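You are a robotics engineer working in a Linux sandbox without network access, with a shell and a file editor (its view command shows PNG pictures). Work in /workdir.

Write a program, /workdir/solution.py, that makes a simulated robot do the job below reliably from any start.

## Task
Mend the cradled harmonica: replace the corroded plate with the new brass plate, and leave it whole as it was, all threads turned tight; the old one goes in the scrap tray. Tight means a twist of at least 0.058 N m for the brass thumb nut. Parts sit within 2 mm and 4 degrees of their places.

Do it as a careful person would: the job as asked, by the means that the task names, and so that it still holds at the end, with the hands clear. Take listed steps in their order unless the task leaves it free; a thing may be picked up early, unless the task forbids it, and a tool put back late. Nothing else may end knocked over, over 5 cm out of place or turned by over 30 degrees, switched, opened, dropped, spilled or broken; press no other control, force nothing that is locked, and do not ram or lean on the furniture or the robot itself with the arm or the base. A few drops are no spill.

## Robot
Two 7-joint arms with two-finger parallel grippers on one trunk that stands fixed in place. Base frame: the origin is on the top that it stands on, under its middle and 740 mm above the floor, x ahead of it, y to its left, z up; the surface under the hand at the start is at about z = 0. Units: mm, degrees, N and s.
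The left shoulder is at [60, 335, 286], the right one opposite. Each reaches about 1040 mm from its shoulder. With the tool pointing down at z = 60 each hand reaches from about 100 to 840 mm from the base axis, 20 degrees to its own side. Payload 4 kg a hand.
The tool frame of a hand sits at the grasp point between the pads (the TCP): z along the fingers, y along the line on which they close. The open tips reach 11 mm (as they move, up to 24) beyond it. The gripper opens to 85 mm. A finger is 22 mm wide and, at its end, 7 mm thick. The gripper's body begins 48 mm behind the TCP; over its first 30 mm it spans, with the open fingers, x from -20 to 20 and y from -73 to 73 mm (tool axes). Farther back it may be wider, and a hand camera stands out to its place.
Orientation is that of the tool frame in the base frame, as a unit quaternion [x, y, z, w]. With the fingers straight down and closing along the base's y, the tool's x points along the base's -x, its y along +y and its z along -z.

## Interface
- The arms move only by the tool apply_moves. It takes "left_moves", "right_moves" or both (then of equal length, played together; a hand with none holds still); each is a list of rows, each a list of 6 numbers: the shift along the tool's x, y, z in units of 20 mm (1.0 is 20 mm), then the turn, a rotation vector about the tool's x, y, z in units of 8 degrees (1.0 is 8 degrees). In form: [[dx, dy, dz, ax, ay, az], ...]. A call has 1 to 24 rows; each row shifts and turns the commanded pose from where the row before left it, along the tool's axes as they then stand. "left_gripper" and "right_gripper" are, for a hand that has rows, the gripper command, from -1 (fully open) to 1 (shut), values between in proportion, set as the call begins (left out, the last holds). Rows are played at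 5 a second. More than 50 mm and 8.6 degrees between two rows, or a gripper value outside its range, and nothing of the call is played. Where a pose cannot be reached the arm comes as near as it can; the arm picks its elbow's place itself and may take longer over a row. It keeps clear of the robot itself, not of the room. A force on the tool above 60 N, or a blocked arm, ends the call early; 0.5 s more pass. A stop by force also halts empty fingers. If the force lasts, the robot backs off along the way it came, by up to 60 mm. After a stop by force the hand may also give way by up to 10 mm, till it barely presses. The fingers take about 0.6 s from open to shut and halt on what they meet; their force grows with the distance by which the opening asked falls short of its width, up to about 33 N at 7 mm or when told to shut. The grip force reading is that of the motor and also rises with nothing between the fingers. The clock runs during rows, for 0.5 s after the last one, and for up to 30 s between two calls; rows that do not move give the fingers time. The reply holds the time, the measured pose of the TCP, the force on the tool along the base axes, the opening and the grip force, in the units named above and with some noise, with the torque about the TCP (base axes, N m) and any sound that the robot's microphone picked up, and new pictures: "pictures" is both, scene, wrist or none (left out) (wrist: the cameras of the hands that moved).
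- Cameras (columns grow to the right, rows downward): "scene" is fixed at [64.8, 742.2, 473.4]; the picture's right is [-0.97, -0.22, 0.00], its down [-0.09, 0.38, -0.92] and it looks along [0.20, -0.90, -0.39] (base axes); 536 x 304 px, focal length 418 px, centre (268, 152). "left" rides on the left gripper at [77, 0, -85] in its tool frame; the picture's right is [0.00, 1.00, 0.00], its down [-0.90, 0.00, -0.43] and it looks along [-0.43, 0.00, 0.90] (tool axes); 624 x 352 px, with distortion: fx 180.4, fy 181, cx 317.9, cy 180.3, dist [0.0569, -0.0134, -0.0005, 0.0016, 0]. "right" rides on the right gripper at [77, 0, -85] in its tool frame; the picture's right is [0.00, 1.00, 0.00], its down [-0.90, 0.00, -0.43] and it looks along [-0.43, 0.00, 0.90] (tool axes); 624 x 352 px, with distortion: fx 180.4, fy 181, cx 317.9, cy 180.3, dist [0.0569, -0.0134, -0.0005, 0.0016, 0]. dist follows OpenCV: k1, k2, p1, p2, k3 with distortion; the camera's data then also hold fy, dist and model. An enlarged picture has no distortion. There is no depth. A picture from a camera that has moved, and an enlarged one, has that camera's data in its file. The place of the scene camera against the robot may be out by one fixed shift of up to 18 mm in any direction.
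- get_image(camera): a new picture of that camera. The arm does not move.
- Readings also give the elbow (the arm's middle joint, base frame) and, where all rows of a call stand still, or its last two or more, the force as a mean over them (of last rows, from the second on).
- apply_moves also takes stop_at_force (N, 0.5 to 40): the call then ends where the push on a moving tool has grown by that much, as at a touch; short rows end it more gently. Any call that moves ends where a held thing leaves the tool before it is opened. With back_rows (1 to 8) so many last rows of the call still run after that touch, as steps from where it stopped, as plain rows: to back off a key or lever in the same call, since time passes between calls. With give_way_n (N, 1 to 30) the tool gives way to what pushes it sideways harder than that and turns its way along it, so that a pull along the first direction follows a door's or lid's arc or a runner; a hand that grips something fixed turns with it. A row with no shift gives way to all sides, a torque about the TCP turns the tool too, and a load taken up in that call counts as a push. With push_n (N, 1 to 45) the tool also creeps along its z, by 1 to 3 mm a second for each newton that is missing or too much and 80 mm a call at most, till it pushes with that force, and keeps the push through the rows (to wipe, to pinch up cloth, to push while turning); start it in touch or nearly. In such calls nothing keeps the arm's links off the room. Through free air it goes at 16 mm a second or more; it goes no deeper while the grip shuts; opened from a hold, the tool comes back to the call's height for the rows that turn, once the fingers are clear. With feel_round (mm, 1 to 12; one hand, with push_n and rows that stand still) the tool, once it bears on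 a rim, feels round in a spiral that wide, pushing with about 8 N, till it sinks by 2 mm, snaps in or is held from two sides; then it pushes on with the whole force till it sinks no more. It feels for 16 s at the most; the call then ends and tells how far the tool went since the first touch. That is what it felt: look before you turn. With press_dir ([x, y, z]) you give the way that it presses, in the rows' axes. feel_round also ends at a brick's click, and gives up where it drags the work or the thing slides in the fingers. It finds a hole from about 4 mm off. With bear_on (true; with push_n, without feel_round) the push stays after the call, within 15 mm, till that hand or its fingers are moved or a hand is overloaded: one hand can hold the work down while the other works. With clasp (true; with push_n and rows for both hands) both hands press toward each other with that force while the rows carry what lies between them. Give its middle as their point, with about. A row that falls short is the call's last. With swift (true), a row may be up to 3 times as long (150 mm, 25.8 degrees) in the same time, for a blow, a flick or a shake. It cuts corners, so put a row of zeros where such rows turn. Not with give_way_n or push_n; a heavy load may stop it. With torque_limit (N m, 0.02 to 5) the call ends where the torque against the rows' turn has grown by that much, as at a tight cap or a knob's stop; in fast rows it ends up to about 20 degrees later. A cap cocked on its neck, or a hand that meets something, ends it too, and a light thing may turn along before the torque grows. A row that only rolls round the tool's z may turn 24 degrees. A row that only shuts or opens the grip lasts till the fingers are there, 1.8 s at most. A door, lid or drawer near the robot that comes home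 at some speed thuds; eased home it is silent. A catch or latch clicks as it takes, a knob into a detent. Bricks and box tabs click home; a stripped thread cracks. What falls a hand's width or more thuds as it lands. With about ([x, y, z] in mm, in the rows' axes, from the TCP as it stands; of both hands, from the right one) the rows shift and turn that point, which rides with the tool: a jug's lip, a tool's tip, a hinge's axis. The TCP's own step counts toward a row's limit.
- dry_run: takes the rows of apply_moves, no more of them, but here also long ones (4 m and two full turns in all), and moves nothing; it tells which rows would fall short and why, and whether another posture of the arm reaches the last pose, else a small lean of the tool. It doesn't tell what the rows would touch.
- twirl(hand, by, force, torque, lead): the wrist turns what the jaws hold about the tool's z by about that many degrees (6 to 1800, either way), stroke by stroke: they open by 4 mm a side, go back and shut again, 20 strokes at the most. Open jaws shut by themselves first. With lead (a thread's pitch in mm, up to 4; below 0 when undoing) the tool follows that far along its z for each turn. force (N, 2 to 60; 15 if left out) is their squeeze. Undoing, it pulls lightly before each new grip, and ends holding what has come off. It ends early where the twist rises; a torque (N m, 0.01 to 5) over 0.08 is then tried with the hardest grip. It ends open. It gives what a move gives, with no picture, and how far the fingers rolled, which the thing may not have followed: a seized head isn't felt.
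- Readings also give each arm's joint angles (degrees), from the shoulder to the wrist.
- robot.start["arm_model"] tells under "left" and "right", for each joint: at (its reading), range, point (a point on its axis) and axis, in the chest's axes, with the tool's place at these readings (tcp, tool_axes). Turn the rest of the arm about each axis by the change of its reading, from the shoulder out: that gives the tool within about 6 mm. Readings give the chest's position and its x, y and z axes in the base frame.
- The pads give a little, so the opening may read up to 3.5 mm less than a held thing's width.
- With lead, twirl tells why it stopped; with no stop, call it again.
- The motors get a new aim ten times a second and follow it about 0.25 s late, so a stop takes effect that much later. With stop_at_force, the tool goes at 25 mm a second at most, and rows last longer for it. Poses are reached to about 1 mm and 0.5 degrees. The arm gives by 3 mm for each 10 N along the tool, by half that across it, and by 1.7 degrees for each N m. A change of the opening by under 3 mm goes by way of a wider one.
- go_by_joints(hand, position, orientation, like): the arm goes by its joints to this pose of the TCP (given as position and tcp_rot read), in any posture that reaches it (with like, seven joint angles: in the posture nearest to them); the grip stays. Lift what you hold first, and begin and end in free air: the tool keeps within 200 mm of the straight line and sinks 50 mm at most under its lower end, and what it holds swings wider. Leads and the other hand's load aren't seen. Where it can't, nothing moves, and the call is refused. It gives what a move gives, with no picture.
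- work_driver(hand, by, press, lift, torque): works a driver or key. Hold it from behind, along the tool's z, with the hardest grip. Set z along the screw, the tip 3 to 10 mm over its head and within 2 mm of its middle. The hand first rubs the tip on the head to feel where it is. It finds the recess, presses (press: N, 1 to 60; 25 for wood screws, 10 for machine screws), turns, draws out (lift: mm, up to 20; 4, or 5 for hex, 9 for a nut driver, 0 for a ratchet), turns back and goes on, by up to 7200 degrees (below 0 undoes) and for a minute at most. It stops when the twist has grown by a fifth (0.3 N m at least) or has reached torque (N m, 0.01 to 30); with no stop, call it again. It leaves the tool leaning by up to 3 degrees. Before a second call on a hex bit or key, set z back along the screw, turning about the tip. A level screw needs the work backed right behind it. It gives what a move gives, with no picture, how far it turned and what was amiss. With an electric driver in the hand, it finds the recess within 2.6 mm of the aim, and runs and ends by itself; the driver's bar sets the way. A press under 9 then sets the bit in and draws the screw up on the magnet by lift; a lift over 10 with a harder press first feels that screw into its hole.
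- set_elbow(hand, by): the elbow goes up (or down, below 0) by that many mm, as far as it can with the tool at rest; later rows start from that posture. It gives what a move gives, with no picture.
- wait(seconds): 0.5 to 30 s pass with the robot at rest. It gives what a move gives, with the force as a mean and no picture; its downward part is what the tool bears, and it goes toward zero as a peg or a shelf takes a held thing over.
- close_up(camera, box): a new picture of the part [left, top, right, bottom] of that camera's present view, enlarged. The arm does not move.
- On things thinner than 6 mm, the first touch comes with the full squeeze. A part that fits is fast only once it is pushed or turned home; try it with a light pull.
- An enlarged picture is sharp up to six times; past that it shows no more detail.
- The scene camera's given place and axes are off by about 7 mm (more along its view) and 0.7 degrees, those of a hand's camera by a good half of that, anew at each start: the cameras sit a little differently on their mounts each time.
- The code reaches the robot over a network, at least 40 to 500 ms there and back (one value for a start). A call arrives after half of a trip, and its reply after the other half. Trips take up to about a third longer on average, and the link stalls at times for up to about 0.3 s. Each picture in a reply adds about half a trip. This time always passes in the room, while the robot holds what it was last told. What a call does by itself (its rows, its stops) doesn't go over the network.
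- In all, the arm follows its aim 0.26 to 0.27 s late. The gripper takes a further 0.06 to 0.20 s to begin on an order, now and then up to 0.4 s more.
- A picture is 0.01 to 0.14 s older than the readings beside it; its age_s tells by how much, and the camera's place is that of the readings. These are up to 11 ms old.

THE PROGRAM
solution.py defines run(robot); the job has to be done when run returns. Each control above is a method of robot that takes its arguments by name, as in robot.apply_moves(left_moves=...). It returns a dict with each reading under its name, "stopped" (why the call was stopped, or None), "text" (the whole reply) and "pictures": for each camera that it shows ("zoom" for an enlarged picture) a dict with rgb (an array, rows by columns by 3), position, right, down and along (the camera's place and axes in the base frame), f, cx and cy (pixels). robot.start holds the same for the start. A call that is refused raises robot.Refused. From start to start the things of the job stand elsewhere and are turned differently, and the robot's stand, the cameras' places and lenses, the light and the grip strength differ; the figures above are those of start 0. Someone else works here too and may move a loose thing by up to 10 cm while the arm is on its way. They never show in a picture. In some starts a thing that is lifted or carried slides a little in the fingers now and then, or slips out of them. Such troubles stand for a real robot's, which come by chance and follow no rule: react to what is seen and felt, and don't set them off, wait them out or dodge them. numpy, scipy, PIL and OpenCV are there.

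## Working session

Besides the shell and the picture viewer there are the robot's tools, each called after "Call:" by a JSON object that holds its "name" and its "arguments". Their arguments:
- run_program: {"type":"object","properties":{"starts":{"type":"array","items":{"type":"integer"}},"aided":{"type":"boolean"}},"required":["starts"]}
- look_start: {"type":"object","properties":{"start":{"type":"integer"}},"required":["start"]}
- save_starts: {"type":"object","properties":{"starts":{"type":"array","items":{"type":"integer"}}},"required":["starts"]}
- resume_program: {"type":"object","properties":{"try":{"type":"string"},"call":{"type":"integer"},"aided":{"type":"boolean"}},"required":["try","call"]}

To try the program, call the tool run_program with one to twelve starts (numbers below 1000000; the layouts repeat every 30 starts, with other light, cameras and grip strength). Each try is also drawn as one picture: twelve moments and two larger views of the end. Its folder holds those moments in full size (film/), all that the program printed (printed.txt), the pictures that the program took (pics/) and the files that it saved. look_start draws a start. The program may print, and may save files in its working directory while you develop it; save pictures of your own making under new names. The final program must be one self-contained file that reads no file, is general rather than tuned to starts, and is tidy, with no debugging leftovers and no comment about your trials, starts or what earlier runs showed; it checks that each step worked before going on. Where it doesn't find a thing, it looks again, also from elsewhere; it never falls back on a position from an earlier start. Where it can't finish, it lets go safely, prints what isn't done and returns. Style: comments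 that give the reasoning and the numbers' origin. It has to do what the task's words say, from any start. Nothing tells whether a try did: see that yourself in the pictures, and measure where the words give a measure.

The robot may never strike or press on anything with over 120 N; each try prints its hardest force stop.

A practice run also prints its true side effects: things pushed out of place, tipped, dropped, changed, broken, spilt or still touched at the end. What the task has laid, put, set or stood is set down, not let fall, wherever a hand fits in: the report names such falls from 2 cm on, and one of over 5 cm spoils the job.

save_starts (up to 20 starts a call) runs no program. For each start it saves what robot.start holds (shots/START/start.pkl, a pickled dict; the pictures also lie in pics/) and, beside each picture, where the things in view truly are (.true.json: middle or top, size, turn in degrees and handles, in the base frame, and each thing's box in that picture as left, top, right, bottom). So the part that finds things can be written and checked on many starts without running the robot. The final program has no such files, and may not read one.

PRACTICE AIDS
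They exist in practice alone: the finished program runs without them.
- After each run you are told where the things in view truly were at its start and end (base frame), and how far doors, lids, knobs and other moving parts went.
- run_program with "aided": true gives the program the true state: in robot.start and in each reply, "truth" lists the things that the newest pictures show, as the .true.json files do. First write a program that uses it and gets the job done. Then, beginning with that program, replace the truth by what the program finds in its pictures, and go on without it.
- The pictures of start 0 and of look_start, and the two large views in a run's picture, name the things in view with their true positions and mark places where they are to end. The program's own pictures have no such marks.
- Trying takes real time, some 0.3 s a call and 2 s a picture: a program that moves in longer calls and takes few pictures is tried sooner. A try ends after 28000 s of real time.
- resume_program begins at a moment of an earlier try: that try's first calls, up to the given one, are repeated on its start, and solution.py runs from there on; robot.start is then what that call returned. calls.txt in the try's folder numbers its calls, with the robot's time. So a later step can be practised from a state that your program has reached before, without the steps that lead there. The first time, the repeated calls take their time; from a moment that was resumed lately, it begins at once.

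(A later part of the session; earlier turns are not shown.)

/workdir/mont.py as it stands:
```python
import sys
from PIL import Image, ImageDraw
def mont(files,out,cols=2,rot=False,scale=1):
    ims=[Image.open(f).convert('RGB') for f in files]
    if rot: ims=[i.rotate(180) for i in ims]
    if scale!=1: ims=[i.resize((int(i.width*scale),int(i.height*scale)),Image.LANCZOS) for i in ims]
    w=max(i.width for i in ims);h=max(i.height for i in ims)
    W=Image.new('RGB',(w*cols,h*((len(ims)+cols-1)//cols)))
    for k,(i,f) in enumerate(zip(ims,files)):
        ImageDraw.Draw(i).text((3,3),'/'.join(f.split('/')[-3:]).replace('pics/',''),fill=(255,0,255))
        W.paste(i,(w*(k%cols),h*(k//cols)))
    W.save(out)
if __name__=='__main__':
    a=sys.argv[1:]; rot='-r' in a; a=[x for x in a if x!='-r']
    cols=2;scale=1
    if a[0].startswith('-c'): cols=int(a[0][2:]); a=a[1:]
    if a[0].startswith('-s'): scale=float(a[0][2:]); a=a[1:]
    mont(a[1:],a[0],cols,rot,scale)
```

Call:
{"name": "run_program", "arguments": {"starts": [102,103,104,105,106,107,108,109,110,111,112,113]}}

```text
start 102: the program ran to its end; ended at 1228 s after 651 calls; force stops 0; side effects: none; picture: runs/061_start102/film.png
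truly, at the start (base frame, mm): brass plate middle [262.0, -170.0, 18.0], turned -90.0 degrees; wooden comb middle [267.0, 45.0, 33.0], turned -90.0 degrees; silver plate middle [267.0, 45.0, 39.0], turned -90.0 degrees; top cover middle [267.0, 45.0, 43.0], turned -90.0 degrees; brass thumb nut middle [267.0, 118.0, 47.0], turned -90.0 degrees; brass thumb nut middle [267.0, -28.0, 47.0], turned -90.0 degrees; corroded plate middle [267.0, 45.0, 28.0], turned -90.0 degrees; harp scrap top [367.0, -165.0, 13.0], turned -90.0 degrees; blue plug middle [509.0, -328.0, 6.0], turned -90.0 degrees; blue patch lead middle [412.0, -351.0, 3.0]; blue plug middle [509.0, -373.0, 6.0], turned -90.0 degrees; harmonica leaflet middle [559.0, 10.0, 133.0], turned -84.0 degrees; scrap tray middle [367.0, -165.0, 19.0], turned -90.0 degrees; trackball ball middle [287.0, -369.0, 31.0], turned 84.0 degrees; small white dish middle [287.0, -369.0, 10.0], turned -96.0 degrees; repair board middle [312.0, 45.0, 13.0], turned -90.0 degrees
truly, at the end (base frame, mm): brass plate middle [267.0, 46.0, 28.0], turned -90.0 degrees; wooden comb middle [267.0, 46.0, 33.0], turned -90.0 degrees; silver plate middle [267.0, 46.0, 39.0], turned -90.0 degrees; top cover middle [268.0, 46.0, 43.0], turned -90.0 degrees; brass thumb nut middle [267.0, 120.0, 47.0], turned -87.0 degrees; brass thumb nut middle [267.0, -26.0, 47.0], turned -95.0 degrees; corroded plate middle [361.0, -166.0, 14.0], turned -89.0 degrees; harp scrap top [364.0, -164.0, 13.0], turned -90.0 degrees; scrap tray middle [364.0, -164.0, 19.0], turned -90.0 degrees; harmonica leaflet middle [559.0, 10.0, 133.0], turned -84.0 degrees; blue patch lead middle [412.0, -351.0, 3.0]; blue plug middle [509.0, -328.0, 6.0],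 turned -90.0 degrees; trackball ball middle [287.0, -369.0, 31.0], turned 84.0 degrees; red t-shirt middle [397.0, 633.0, 48.0]; small white dish middle [287.0, -369.0, 10.0], turned -96.0 degrees; repair board middle [312.0, 46.0, 13.0], turned -90.0 degrees
The harmonica is mended and the corroded plate is in the tray.

start 103: the program ran to its end; ended at 1211 s after 701 calls; force stops 0; side effects: none; picture: runs/061_start103/film.png
truly, at the start (base frame, mm): brass plate middle [262.0, -170.0, 18.0], turned -90.0 degrees; wooden comb middle [267.0, 45.0, 33.0], turned -90.0 degrees; silver plate middle [267.0, 45.0, 39.0], turned -90.0 degrees; top cover middle [267.0, 45.0, 43.0], turned -90.0 degrees; brass thumb nut middle [267.0, 118.0, 47.0], turned -90.0 degrees; brass thumb nut middle [267.0, -28.0, 47.0], turned -90.0 degrees; corroded plate middle [267.0, 45.0, 28.0], turned -90.0 degrees; harp scrap top [367.0, -165.0, 13.0], turned -90.0 degrees; harmonica leaflet middle [557.0, 126.0, 133.0], turned -83.0 degrees; blue plug middle [509.0, -328.0, 6.0], turned -90.0 degrees; blue plug middle [509.0, -373.0, 6.0], turned -90.0 degrees; blue patch lead middle [412.0, -351.0, 3.0]; scrap tray middle [367.0, -165.0, 19.0], turned -90.0 degrees; repair board middle [312.0, 45.0, 13.0], turned -90.0 degrees; trackball ball middle [227.0, -341.0, 31.0], turned 99.0 degrees; green t-shirt middle [369.0, -539.0, 50.0]
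truly, at the end (base frame, mm): brass plate middle [267.0, 32.0, 28.0], turned -90.0 degrees; wooden comb middle [267.0, 32.0, 33.0], turned -90.0 degrees; silver plate middle [268.0, 32.0, 39.0], turned -90.0 degrees; top cover middle [267.0, 32.0, 43.0], turned -90.0 degrees; brass thumb nut middle [267.0, 106.0, 47.0], turned -91.0 degrees; brass thumb nut middle [267.0, -40.0, 47.0], turned -90.0 degrees; corroded plate middle [366.0, -166.0, 14.0], turned -90.0 degrees; harp scrap top [366.0, -165.0, 13.0], turned -90.0 degrees; scrap tray middle [366.0, -165.0, 19.0], turned -90.0 degrees; blue patch lead middle [412.0, -351.0, 3.0]; blue plug middle [509.0, -328.0, 6.0], turned -90.0 degrees; red t-shirt middle [397.0, 633.0, 48.0]; trackball ball middle [227.0, -341.0, 31.0], turned 99.0 degrees; blue plug middle [509.0, -373.0, 6.0], turned -90.0 degrees; repair board middle [312.0, 45.0, 13.0], turned -90.0 degrees; white tub middle [375.0, 625.0, 43.0], turned -90.0 degrees
corroded plate: the studs came up with the corroded plate
brass plate: the harmonica isn't where it was
The harmonica is mended and the corroded plate is in the tray.

start 104: the program ran to its end; ended at 1306 s after 661 calls; force stops 0; side effects: none; picture: runs/061_start104/film.png
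truly, at the start (base frame, mm): brass plate middle [212.0, -20.0, 18.0], turned -90.0 degrees; wooden comb middle [217.0, 195.0, 33.0], turned -90.0 degrees; silver plate middle [217.0, 195.0, 39.0], turned -90.0 degrees; top cover middle [217.0, 195.0, 43.0], turned -90.0 degrees; brass thumb nut middle [217.0, 268.0, 47.0], turned -90.0 degrees; brass thumb nut middle [217.0, 122.0, 47.0], turned -90.0 degrees; corroded plate middle [217.0, 195.0, 28.0], turned -90.0 degrees; harp scrap top [135.0, -2.0, 10.0], turned 81.0 degrees; red plug middle [459.0, 569.0, 6.0], turned -90.0 degrees; red plug middle [459.0, 614.0, 6.0], turned -90.0 degrees; red patch lead middle [362.0, 592.0, 3.0]; harmonica leaflet middle [500.0, 192.0, 133.0], turned -92.0 degrees; red t-shirt middle [347.0, 783.0, 48.0]; white tub middle [325.0, 775.0, 43.0], turned -90.0 degrees; repair board middle [262.0, 195.0, 13.0], turned -90.0 degrees; blue plug middle [459.0, -178.0, 6.0], turned -90.0 degrees
truly, at the end (base frame, mm): brass plate middle [218.0, 196.0, 28.0], turned -90.0 degrees; wooden comb middle [218.0, 196.0, 33.0], turned -90.0 degrees; silver plate middle [218.0, 196.0, 39.0], turned -90.0 degrees; top cover middle [218.0, 196.0, 43.0], turned -90.0 degrees; brass thumb nut middle [218.0, 269.0, 47.0], turned -92.0 degrees; brass thumb nut middle [218.0, 123.0, 47.0], turned -93.0 degrees; corroded plate middle [130.0, -4.0, 10.0], turned -99.0 degrees; harp scrap top [134.0, -2.0, 10.0], turned 82.0 degrees; scrap tray middle [133.0, -2.0, 16.0], turned 82.0 degrees; trackball ball middle [238.0, -213.0, 31.0], turned 76.0 degrees; repair board middle [262.0, 196.0, 13.0], turned -90.0 degrees; small white dish middle [238.0, -213.0, 10.0], turned -104.0 degrees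; red patch lead middle [362.0, 592.0, 3.0]; blue patch lead middle [362.0, -201.0, 3.0]; red t-shirt middle [347.0, 783.0, 48.0]; red plug middle [459.0, 569.0, 6.0], turned -90.0 degrees
The harmonica is mended and the corroded plate is in the tray.

start 105: the program ran to its end; ended at 1220 s after 627 calls; force stops 0; side effects: none; picture: runs/061_start105/film.png
truly, at the start (base frame, mm): brass plate middle [212.0, -120.0, 18.0], turned -90.0 degrees; wooden comb middle [217.0, 95.0, 33.0], turned -90.0 degrees; silver plate middle [217.0, 95.0, 39.0], turned -90.0 degrees; top cover middle [217.0, 95.0, 43.0], turned -90.0 degrees; corroded plate middle [217.0, 95.0, 28.0], turned -90.0 degrees; harp scrap top [317.0, -115.0, 13.0], turned -90.0 degrees; harmonica leaflet middle [513.0, 157.0, 133.0], turned -81.0 degrees; scrap tray middle [317.0, -115.0, 19.0], turned -90.0 degrees; blue plug middle [459.0, -278.0, 6.0], turned -90.0 degrees; blue patch lead middle [362.0, -301.0, 3.0]; blue plug middle [459.0, -323.0, 6.0], turned -90.0 degrees; red plug middle [459.0, 469.0, 6.0], turned -90.0 degrees; trackball ball middle [239.0, -301.0, 31.0], turned 84.0 degrees; small white dish middle [239.0, -301.0, 10.0], turned -96.0 degrees; red plug middle [459.0, 514.0, 6.0], turned -90.0 degrees; red patch lead middle [362.0, 492.0, 3.0]
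truly, at the end (base frame, mm): brass plate middle [218.0, 96.0, 28.0], turned -90.0 degrees; wooden comb middle [217.0, 96.0, 33.0], turned -90.0 degrees; silver plate middle [217.0, 96.0, 39.0], turned -90.0 degrees; top cover middle [217.0, 97.0, 43.0], turned -90.0 degrees; brass thumb nut middle [217.0, 169.0, 47.0], turned -82.0 degrees; brass thumb nut middle [217.0, 23.0, 47.0], turned -90.0 degrees; corroded plate middle [318.0, -116.0, 14.0], turned -91.0 degrees; harp scrap top [317.0, -115.0, 13.0], turned -90.0 degrees; scrap tray middle [317.0, -115.0, 19.0], turned -90.0 degrees; trackball ball middle [239.0, -301.0, 31.0], turned 84.0 degrees; blue patch lead middle [362.0, -301.0, 3.0]; blue plug middle [459.0, -278.0, 6.0], turned -90.0 degrees; small white dish middle [239.0, -301.0, 10.0], turned -96.0 degrees; red t-shirt middle [347.0, 683.0, 48.0]; blue plug middle [459.0, -323.0, 6.0], turned -90.0 degrees; repair board middle [262.0, 95.0, 13.0], turned -90.0 degrees
The harmonica is mended and the corroded plate is in the tray.

start 106: the program ran to its end; ended at 1236 s after 709 calls; force stops 0; side effects: none; picture: runs/061_start106/film.png
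truly, at the start (base frame, mm): brass plate middle [212.0, -70.0, 18.0], turned -90.0 degrees; wooden comb middle [217.0, 145.0, 33.0], turned -90.0 degrees; silver plate middle [217.0, 145.0, 39.0], turned -90.0 degrees; top cover middle [217.0, 145.0, 43.0], turned -90.0 degrees; brass thumb nut middle [217.0, 218.0, 47.0], turned -90.0 degrees; brass thumb nut middle [217.0, 72.0, 47.0], turned -90.0 degrees; corroded plate middle [217.0, 145.0, 28.0], turned -90.0 degrees; harp scrap top [142.0, 62.0, 10.0], turned 89.0 degrees; harmonica leaflet middle [512.0, 83.0, 133.0], turned -86.0 degrees; repair board middle [262.0, 145.0, 13.0], turned -90.0 degrees; red plug middle [459.0, 564.0, 6.0], turned -90.0 degrees; lower cover middle [217.0, 145.0, 34.0], turned -90.0 degrees; red plug middle [459.0, 519.0, 6.0], turned -90.0 degrees; red patch lead middle [362.0, 542.0, 3.0]; red t-shirt middle [347.0, 733.0, 48.0]; scrap tray middle [141.0, 62.0, 16.0], turned 89.0 degrees
truly, at the end (base frame, mm): brass plate middle [217.0, 143.0, 28.0], turned -90.0 degrees; wooden comb middle [217.0, 143.0, 33.0], turned -90.0 degrees; silver plate middle [217.0, 143.0, 39.0], turned -90.0 degrees; top cover middle [217.0, 143.0, 43.0], turned -90.0 degrees; brass thumb nut middle [216.0, 217.0, 47.0], turned -85.0 degrees; brass thumb nut middle [217.0, 71.0, 47.0], turned -106.0 degrees; corroded plate middle [135.0, 58.0, 10.0], turned -90.0 degrees; harp scrap top [139.0, 61.0, 9.0], turned 90.0 degrees; scrap tray middle [138.0, 61.0, 15.0], turned 90.0 degrees; lower cover middle [216.0, 144.0, 34.0], turned -90.0 degrees; repair board middle [262.0, 144.0, 13.0], turned -90.0 degrees; red t-shirt middle [347.0, 733.0, 48.0]; red patch lead middle [362.0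, 542.0, 3.0]; white tub middle [325.0, 725.0, 43.0], turned -90.0 degrees; harmonica leaflet middle [512.0, 83.0, 133.0], turned -86.0 degrees; red plug middle [459.0, 564.0, 6.0], turned -90.0 degrees
top cover: it slipped out of the fingers
The harmonica is mended and the corroded plate is in the tray.

start 107: the program ran to its end; ended at 1109 s after 587 calls; force stops 0; side effects: none; picture: runs/061_start107/film.png
truly, at the start (base frame, mm): brass plate middle [262.0, -20.0, 18.0], turned -90.0 degrees; wooden comb middle [267.0, 195.0, 33.0], turned -90.0 degrees; silver plate middle [267.0, 195.0, 39.0], turned -90.0 degrees; top cover middle [267.0, 195.0, 43.0], turned -90.0 degrees; brass thumb nut middle [267.0, 268.0, 47.0], turned -90.0 degrees; brass thumb nut middle [267.0, 122.0, 47.0], turned -90.0 degrees; corroded plate middle [267.0, 195.0, 28.0], turned -90.0 degrees; harp scrap top [350.0, -63.0, 13.0], turned 80.0 degrees; red plug middle [509.0, 568.0, 6.0], turned -90.0 degrees; red patch lead middle [412.0, 592.0, 3.0]; red plug middle [509.0, 614.0, 6.0], turned -90.0 degrees; harmonica leaflet middle [558.0, 178.0, 133.0], turned -87.0 degrees; scrap tray middle [350.0, -63.0, 19.0], turned 80.0 degrees; repair board middle [312.0, 195.0, 13.0], turned -90.0 degrees; lower cover middle [267.0, 195.0, 34.0], turned -90.0 degrees; blue patch lead middle [412.0, -201.0, 3.0]
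truly, at the end (base frame, mm): brass plate middle [267.0, 197.0, 28.0], turned -90.0 degrees; wooden comb middle [267.0, 196.0, 33.0], turned -90.0 degrees; silver plate middle [268.0, 197.0, 39.0], turned -90.0 degrees; top cover middle [267.0, 197.0, 43.0], turned -90.0 degrees; brass thumb nut middle [267.0, 270.0, 47.0], turned -90.0 degrees; brass thumb nut middle [267.0, 124.0, 47.0], turned -86.0 degrees; corroded plate middle [351.0, -64.0, 14.0], turned -100.0 degrees; harp scrap top [351.0, -62.0, 13.0], turned 80.0 degrees; scrap tray middle [351.0, -62.0, 19.0], turned 80.0 degrees; blue patch lead middle [412.0, -201.0, 3.0]; blue plug middle [509.0, -178.0, 6.0], turned -90.0 degrees; trackball ball middle [251.0, -222.0, 31.0], turned 92.0 degrees; blue plug middle [509.0, -224.0, 6.0], turned -90.0 degrees; small white dish middle [251.0, -222.0, 10.0], turned -88.0 degrees; harmonica leaflet middle [558.0, 178.0, 133.0], turned -87.0 degrees; lower cover middle [267.0, 197.0, 34.0], turned -90.0 degrees
The harmonica is mended and the corroded plate is in the tray.

start 108: the program ran to its end; ended at 1243 s after 598 calls; force stops 0; side effects: none; picture: runs/061_start108/film.png
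truly, at the start (base frame, mm): brass plate middle [212.0, -70.0, 18.0], turned -90.0 degrees; wooden comb middle [217.0, 145.0, 33.0], turned -90.0 degrees; silver plate middle [217.0, 145.0, 39.0], turned -90.0 degrees; top cover middle [217.0, 145.0, 43.0], turned -90.0 degrees; brass thumb nut middle [217.0, 218.0, 47.0], turned -90.0 degrees; brass thumb nut middle [217.0, 72.0, 47.0], turned -90.0 degrees; corroded plate middle [217.0, 145.0, 28.0], turned -90.0 degrees; harp scrap top [317.0, -65.0, 13.0], turned -90.0 degrees; harmonica leaflet middle [507.0, 246.0, 133.0], turned -86.0 degrees; scrap tray middle [317.0, -65.0, 19.0], turned -90.0 degrees; blue plug middle [459.0, -228.0, 6.0], turned -90.0 degrees; blue plug middle [459.0, -274.0, 6.0], turned -90.0 degrees; blue patch lead middle [362.0, -251.0, 3.0]; red plug middle [459.0, 518.0, 6.0], turned -90.0 degrees; red patch lead middle [362.0, 542.0, 3.0]; repair board middle [262.0, 145.0, 13.0], turned -90.0 degrees
truly, at the end (base frame, mm): brass plate middle [218.0, 145.0, 28.0], turned -90.0 degrees; wooden comb middle [218.0, 145.0, 33.0], turned -90.0 degrees; silver plate middle [217.0, 145.0, 39.0], turned -90.0 degrees; top cover middle [218.0, 145.0, 43.0], turned -90.0 degrees; brass thumb nut middle [217.0, 218.0, 47.0], turned -92.0 degrees; brass thumb nut middle [218.0, 72.0, 47.0], turned -98.0 degrees; corroded plate middle [322.0, -65.0, 14.0], turned -90.0 degrees; harp scrap top [320.0, -65.0, 13.0], turned -90.0 degrees; scrap tray middle [320.0, -65.0, 19.0], turned -90.0 degrees; trackball ball middle [232.0, -231.0, 31.0], turned 84.0 degrees; blue patch lead middle [362.0, -251.0, 3.0]; blue plug middle [459.0, -228.0, 6.0], turned -90.0 degrees; small white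 dish middle [232.0, -231.0, 10.0], turned -96.0 degrees; blue plug middle [459.0, -274.0, 6.0], turned -90.0 degrees; repair board middle [262.0, 145.0, 13.0], turned -90.0 degrees; lower cover middle [217.0, 145.0, 34.0], turned -90.0 degrees
The harmonica is mended and the corroded plate is in the tray.

start 109: the program ran to its end; ended at 1234 s after 679 calls; force stops 0; side effects: none; picture: runs/061_start109/film.png
truly, at the start (base frame, mm): brass plate middle [212.0, -120.0, 18.0], turned -90.0 degrees; wooden comb middle [217.0, 95.0, 33.0], turned -90.0 degrees; silver plate middle [217.0, 95.0, 39.0], turned -90.0 degrees; top cover middle [217.0, 95.0, 43.0], turned -90.0 degrees; brass thumb nut middle [217.0, 168.0, 47.0], turned -90.0 degrees; brass thumb nut middle [217.0, 22.0, 47.0], turned -90.0 degrees; corroded plate middle [217.0, 95.0, 28.0], turned -90.0 degrees; harp scrap top [317.0, -115.0, 13.0], turned -90.0 degrees; harmonica leaflet middle [488.0, 172.0, 133.0], turned -91.0 degrees; scrap tray middle [317.0, -115.0, 19.0], turned -90.0 degrees; blue plug middle [459.0, -278.0, 6.0], turned -90.0 degrees; red plug middle [459.0, 469.0, 6.0], turned -90.0 degrees; blue patch lead middle [362.0, -301.0, 3.0]; blue plug middle [459.0, -323.0, 6.0], turned -90.0 degrees; red plug middle [459.0, 514.0, 6.0], turned -90.0 degrees; red patch lead middle [362.0, 492.0, 3.0]
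truly, at the end (base frame, mm): brass plate middle [217.0, 93.0, 28.0], turned -90.0 degrees; wooden comb middle [217.0, 93.0, 33.0], turned -90.0 degrees; silver plate middle [218.0, 93.0, 39.0], turned -90.0 degrees; top cover middle [218.0, 93.0, 43.0], turned -90.0 degrees; brass thumb nut middle [217.0, 166.0, 47.0], turned -140.0 degrees; brass thumb nut middle [217.0, 20.0, 47.0], turned -160.0 degrees; corroded plate middle [314.0, -118.0, 14.0], turned -90.0 degrees; harp scrap top [315.0, -116.0, 13.0], turned -90.0 degrees; scrap tray middle [315.0, -116.0, 19.0], turned -90.0 degrees; blue patch lead middle [362.0, -301.0, 3.0]; blue plug middle [459.0, -278.0, 6.0], turned -90.0 degrees; trackball ball middle [231.0, -315.0, 31.0], turned 93.0 degrees; red t-shirt middle [347.0, 683.0, 48.0]; small white dish middle [231.0, -315.0, 10.0], turned -87.0 degrees; blue plug middle [459.0, -323.0, 6.0], turned -90.0 degrees; lower cover middle [217.0, 93.0, 34.0], turned -90.0 degrees
silver plate: it slipped out of the fingers
left nut: the left nut has slid in the fingers
The harmonica is mended and the corroded plate is in the tray.

start 110: the program ran to its end; ended at 1419 s after 656 calls; force stops 0; side effects: none; picture: runs/061_start110/film.png
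truly, at the start (base frame, mm): brass plate middle [212.0, -120.0, 18.0], turned -90.0 degrees; wooden comb middle [217.0, 95.0, 33.0], turned -90.0 degrees; silver plate middle [217.0, 95.0, 39.0], turned -90.0 degrees; top cover middle [217.0, 95.0, 43.0], turned -90.0 degrees; brass thumb nut middle [217.0, 168.0, 47.0], turned -90.0 degrees; brass thumb nut middle [217.0, 22.0, 47.0], turned -90.0 degrees; corroded plate middle [217.0, 95.0, 28.0], turned -90.0 degrees; harp scrap top [317.0, -115.0, 13.0], turned -90.0 degrees; harmonica leaflet middle [508.0, 132.0, 133.0], turned -96.0 degrees; scrap tray middle [317.0, -115.0, 19.0], turned -90.0 degrees; blue plug middle [459.0, -278.0, 6.0], turned -90.0 degrees; blue patch lead middle [362.0, -301.0, 3.0]; blue plug middle [459.0, -324.0, 6.0], turned -90.0 degrees; red plug middle [459.0, 468.0, 6.0], turned -90.0 degrees; trackball ball middle [213.0, -282.0, 31.0], turned 81.0 degrees; red plug middle [459.0, 514.0, 6.0], turned -90.0 degrees
truly, at the end (base frame, mm): brass plate middle [217.0, 94.0, 28.0], turned -90.0 degrees; wooden comb middle [218.0, 94.0, 33.0], turned -90.0 degrees; silver plate middle [217.0, 93.0, 39.0], turned -90.0 degrees; top cover middle [218.0, 94.0, 43.0], turned -90.0 degrees; brass thumb nut middle [217.0, 166.0, 47.0], turned -89.0 degrees; brass thumb nut middle [218.0, 20.0, 47.0], turned -92.0 degrees; corroded plate middle [314.0, -119.0, 14.0], turned -89.0 degrees; harp scrap top [315.0, -116.0, 13.0], turned -90.0 degrees; scrap tray middle [315.0, -116.0, 19.0], turned -90.0 degrees; blue patch lead middle [362.0, -301.0, 3.0]; trackball ball middle [213.0, -282.0, 31.0], turned 81.0 degrees; blue plug middle [459.0, -278.0, 6.0], turned -90.0 degrees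; small white dish middle [213.0, -282.0, 10.0], turned -99.0 degrees; red t-shirt middle [347.0, 683.0, 48.0]; blue plug middle [459.0, -324.0, 6.0], turned -90.0 degrees; lower cover middle [217.0, 93.0, 34.0], turned -90.0 degrees
top cover: it slipped out of the fingers
The harmonica is mended and the corroded plate is in the tray.

start 111: the program ran to its end; ended at 1153 s after 573 calls; force stops 0; side effects: none; picture: runs/061_start111/film.png
truly, at the start (base frame, mm): brass plate middle [212.0, -120.0, 18.0], turned -90.0 degrees; wooden comb middle [217.0, 95.0, 33.0], turned -90.0 degrees; silver plate middle [217.0, 95.0, 39.0], turned -90.0 degrees; top cover middle [217.0, 95.0, 43.0], turned -90.0 degrees; brass thumb nut middle [217.0, 168.0, 47.0], turned -90.0 degrees; brass thumb nut middle [217.0, 22.0, 47.0], turned -90.0 degrees; corroded plate middle [217.0, 95.0, 28.0], turned -90.0 degrees; harp scrap top [317.0, -115.0, 13.0], turned -90.0 degrees; harmonica leaflet middle [513.0, 177.0, 133.0], turned -84.0 degrees; red plug middle [459.0, 468.0, 6.0], turned -90.0 degrees; scrap tray middle [317.0, -115.0, 19.0], turned -90.0 degrees; red plug middle [459.0, 514.0, 6.0], turned -90.0 degrees; red patch lead middle [362.0, 492.0, 3.0]; repair board middle [262.0, 95.0, 13.0], turned -90.0 degrees; blue plug middle [459.0, -278.0, 6.0], turned -90.0 degrees; blue patch lead middle [362.0, -301.0, 3.0]
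truly, at the end (base frame, mm): brass plate middle [218.0, 95.0, 28.0], turned -90.0 degrees; wooden comb middle [217.0, 95.0, 33.0], turned -90.0 degrees; silver plate middle [217.0, 95.0, 39.0], turned -90.0 degrees; top cover middle [217.0, 95.0, 43.0], turned -90.0 degrees; brass thumb nut middle [217.0, 168.0, 47.0], turned -86.0 degrees; brass thumb nut middle [217.0, 22.0, 47.0], turned -90.0 degrees; corroded plate middle [313.0, -118.0, 14.0], turned -92.0 degrees; harp scrap top [315.0, -115.0, 13.0], turned -91.0 degrees; scrap tray middle [315.0, -115.0, 19.0], turned -91.0 degrees; blue patch lead middle [362.0, -301.0, 3.0]; blue plug middle [459.0, -278.0, 6.0], turned -90.0 degrees; trackball ball middle [191.0, -298.0, 31.0], turned 82.0 degrees; red t-shirt middle [347.0, 683.0, 48.0]; blue plug middle [459.0, -324.0, 6.0], turned -90.0 degrees; repair board middle [262.0, 95.0, 13.0], turned -90.0 degrees; small white dish middle [191.0, -298.0, 10.0], turned -98.0 degrees
The harmonica is mended and the corroded plate is in the tray.

start 112: the program ran to its end; ended at 1092 s after 604 calls; force stops 0; side effects: none; picture: runs/061_start112/film.png
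truly, at the start (base frame, mm): brass plate middle [212.0, -120.0, 18.0], turned -90.0 degrees; wooden comb middle [217.0, 95.0, 33.0], turned -90.0 degrees; silver plate middle [217.0, 95.0, 39.0], turned -90.0 degrees; top cover middle [217.0, 95.0, 43.0], turned -90.0 degrees; brass thumb nut middle [217.0, 168.0, 47.0], turned -90.0 degrees; brass thumb nut middle [217.0, 22.0, 47.0], turned -90.0 degrees; corroded plate middle [217.0, 95.0, 28.0], turned -90.0 degrees; harp scrap top [317.0, -115.0, 13.0], turned -90.0 degrees; harmonica leaflet middle [480.0, 86.0, 133.0], turned -89.0 degrees; scrap tray middle [317.0, -115.0, 19.0], turned -90.0 degrees; red plug middle [459.0, 468.0, 6.0], turned -90.0 degrees; red patch lead middle [362.0, 492.0, 3.0]; red plug middle [459.0, 514.0, 6.0], turned -90.0 degrees; lower cover middle [217.0, 95.0, 34.0], turned -90.0 degrees; repair board middle [262.0, 95.0, 13.0], turned -90.0 degrees; blue plug middle [459.0, -278.0, 6.0], turned -90.0 degrees
truly, at the end (base frame, mm): brass plate middle [218.0, 95.0, 28.0], turned -90.0 degrees; wooden comb middle [218.0, 95.0, 33.0], turned -90.0 degrees; silver plate middle [218.0, 95.0, 39.0], turned -90.0 degrees; top cover middle [218.0, 95.0, 43.0], turned -90.0 degrees; brass thumb nut middle [218.0, 168.0, 47.0], turned -50.0 degrees; brass thumb nut middle [218.0, 22.0, 47.0], turned -87.0 degrees; corroded plate middle [315.0, -118.0, 14.0], turned -91.0 degrees; harp scrap top [316.0, -115.0, 13.0], turned -90.0 degrees; scrap tray middle [316.0, -115.0, 19.0], turned -90.0 degrees; harmonica leaflet middle [480.0, 86.0, 133.0], turned -89.0 degrees; blue patch lead middle [362.0, -301.0, 3.0]; trackball ball middle [232.0, -299.0, 31.0], turned 97.0 degrees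; blue plug middle [459.0, -278.0, 6.0], turned -90.0 degrees; small white dish middle [232.0, -299.0, 10.0], turned -83.0 degrees; red t-shirt middle [347.0, 683.0, 48.0]; blue plug middle [459.0, -324.0, 6.0], turned -90.0 degrees
The harmonica is mended and the corroded plate is in the tray.

start 113: the program ran to its end; ended at 1075 s after 602 calls; force stops 0; side effects: none; picture: runs/061_start113/film.png
truly, at the start (base frame, mm): brass plate middle [212.0, -120.0, 18.0], turned -90.0 degrees; wooden comb middle [217.0, 95.0, 33.0], turned -90.0 degrees; silver plate middle [217.0, 95.0, 39.0], turned -90.0 degrees; top cover middle [217.0, 95.0, 43.0], turned -90.0 degrees; brass thumb nut middle [217.0, 168.0, 47.0], turned -90.0 degrees; brass thumb nut middle [217.0, 22.0, 47.0], turned -90.0 degrees; corroded plate middle [217.0, 95.0, 28.0], turned -90.0 degrees; harp scrap top [317.0, -115.0, 13.0], turned -90.0 degrees; harmonica leaflet middle [502.0, 19.0, 133.0], turned -88.0 degrees; scrap tray middle [317.0, -115.0, 19.0], turned -90.0 degrees; blue plug middle [459.0, -278.0, 6.0], turned -90.0 degrees; blue patch lead middle [362.0, -301.0, 3.0]; blue plug middle [459.0, -323.0, 6.0], turned -90.0 degrees; trackball ball middle [236.0, -323.0, 31.0], turned 92.0 degrees; small white dish middle [236.0, -323.0, 10.0], turned -88.0 degrees; repair board middle [262.0, 95.0, 13.0], turned -90.0 degrees
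truly, at the end (base frame, mm): brass plate middle [217.0, 97.0, 28.0], turned -90.0 degrees; wooden comb middle [217.0, 97.0, 33.0], turned -90.0 degrees; silver plate middle [217.0, 96.0, 39.0], turned -90.0 degrees; top cover middle [217.0, 96.0, 43.0], turned -90.0 degrees; brass thumb nut middle [217.0, 170.0, 47.0], turned -90.0 degrees; brass thumb nut middle [217.0, 24.0, 47.0], turned -89.0 degrees; corroded plate middle [319.0, -115.0, 14.0], turned -89.0 degrees; harp scrap top [317.0, -114.0, 13.0], turned -90.0 degrees; scrap tray middle [317.0, -114.0, 19.0], turned -90.0 degrees; harmonica leaflet middle [502.0, 19.0, 133.0], turned -88.0 degrees; blue patch lead middle [362.0, -301.0, 3.0]; blue plug middle [459.0, -278.0, 6.0], turned -90.0 degrees; trackball ball middle [236.0, -323.0, 31.0], turned 92.0 degrees; red t-shirt middle [347.0, 683.0, 48.0]; repair board middle [262.0, 96.0, 13.0], turned -90.0 degrees; blue plug middle [459.0, -323.0, 6.0], turned -90.0 degrees
The harmonica is mended and the corroded plate is in the tray.
```

View /workdir/runs/061_start103/film.png

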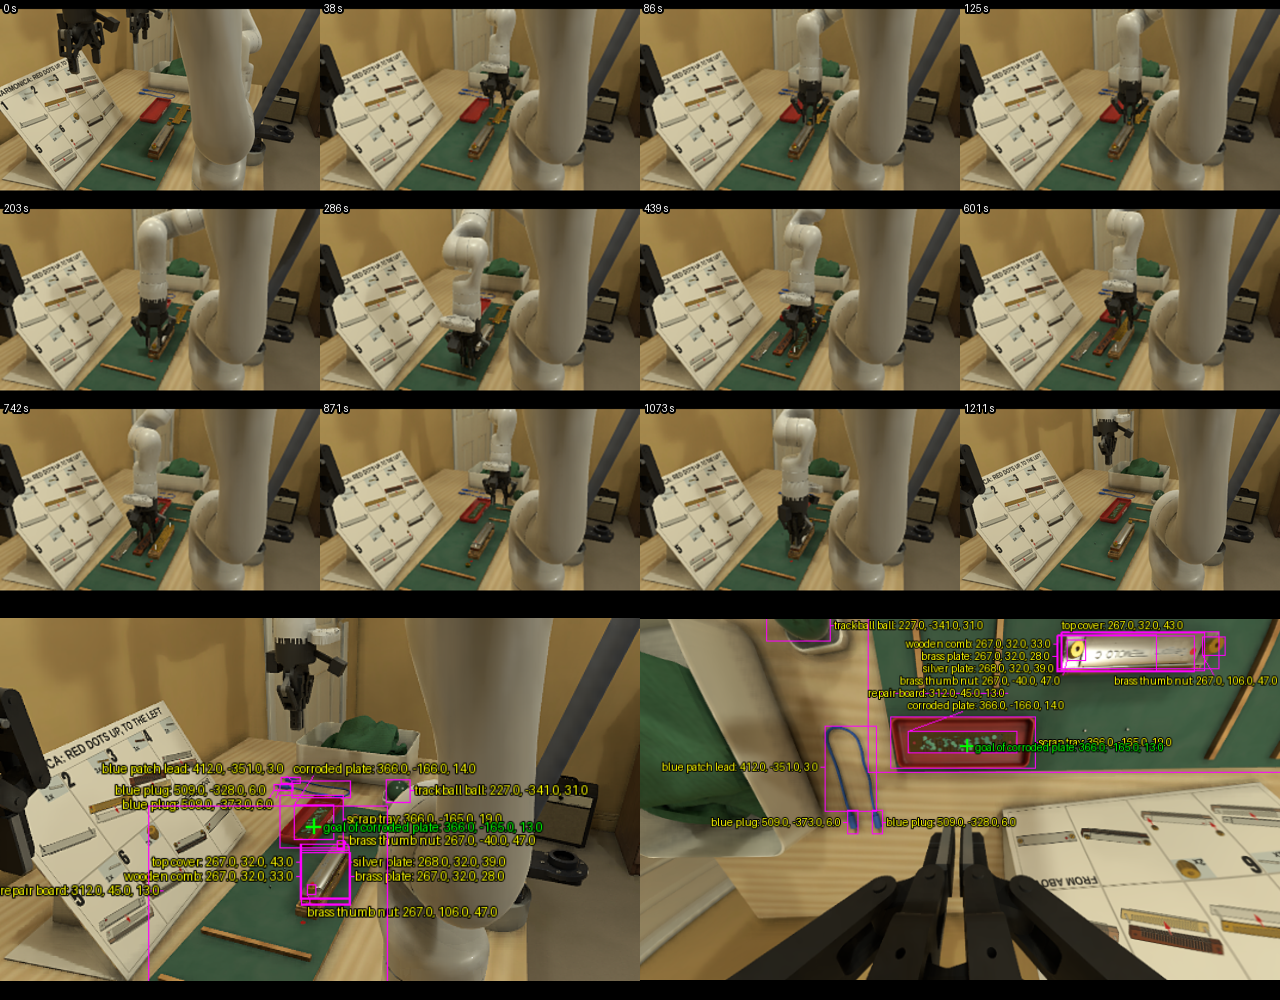

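```bash
cd /workdir; ls runs/061_start103; ls runs/061_start103/film; ls runs/061_start103/pics | grep png | wc -l; ls runs/061_start103/pics | grep png | sed -n 30,75p | tr '\n' ' '
```

```text
calls.txt
film
film.png
pics
printed.txt
solution.py
00_0s.png
01_38s.png
02_86s.png
03_125s.png
04_203s.png
05_286s.png
06_439s.png
07_601s.png
08_742s.png
09_871s.png
10_1073s.png
11_1211s.png
124
228_zoom.png 229_zoom.png 231_zoom.png 242_zoom.png 245_zoom.png 247_zoom.png 258_zoom.png 259_zoom.png 261_zoom.png 272_right.png 275_zoom.png 277_zoom.png 306_zoom.png 307_zoom.png 310_zoom.png 328_right.png 330_zoom.png 332_zoom.png 334_zoom.png 336_zoom.png 352_right.png 365_right.png 368_zoom.png 370_zoom.png 372_zoom.png 375_zoom.png 377_zoom.png 389_zoom.png 404_right.png 407_zoom.png 409_zoom.png 411_zoom.png 413_zoom.png 416_zoom.png 418_zoom.png 420_zoom.png 422_zoom.png 424_zoom.png 426_zoom.png 428_zoom.png 430_zoom.png 432_zoom.png 434_zoom.png 436_zoom.png 438_right.png 440_zoom.png 
```

```bash
cd /workdir/runs/061_start103/pics; python3 /workdir/mont.py -c4 -s0.5 /tmp/m1.png 275_zoom.png 277_zoom.png 306_zoom.png 307_zoom.png 310_zoom.png 330_zoom.png 332_zoom.png 334_zoom.png 368_zoom.png 389_zoom.png 404_right.png $(ls *_zoom.png | tail -3 | head -1); sed -n '277,327p' ../calls.txt | awk '{printf "%s:%s:%s ", $1,$2,substr($4,1,2)}'
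```

```text
277:484.5:ap 278:487.5:ap 279:490.4:ap 280:493.4:ap 281:494.4:ap 282:496.1:ap 283:499.3:ap 284:499.4:ge 285:503.0:ap 286:503.0:cl 287:505.2:ap 288:505.3:cl 289:507.2:ap 290:507.3:cl 291:509.4:ap 292:509.5:cl 293:511.6:ap 294:513.2:ap 295:514.8:ap 296:515.5:ap 297:517.7:ap 298:518.9:ap 299:520.6:ap 300:521.6:ap 301:523.8:ap 302:525.0:ap 303:526.7:ap 304:527.5:ap 305:528.5:ap 306:538.6:ap 307:538.6:ge 308:539.7:ap 309:541.2:ap 310:544.2:ap 311:547.2:ap 312:550.2:ap 313:551.4:ap 314:552.4:ap 315:553.7:ap 316:554.9:ap 317:556.7:ap 318:558.7:ap 319:558.8:ge 320:561.7:ap 321:564.3:ap 322:564.4:cl 323:566.8:ap 324:566.8:cl 325:568.9:ap 326:568.9:cl 327:571.0:ap 
```

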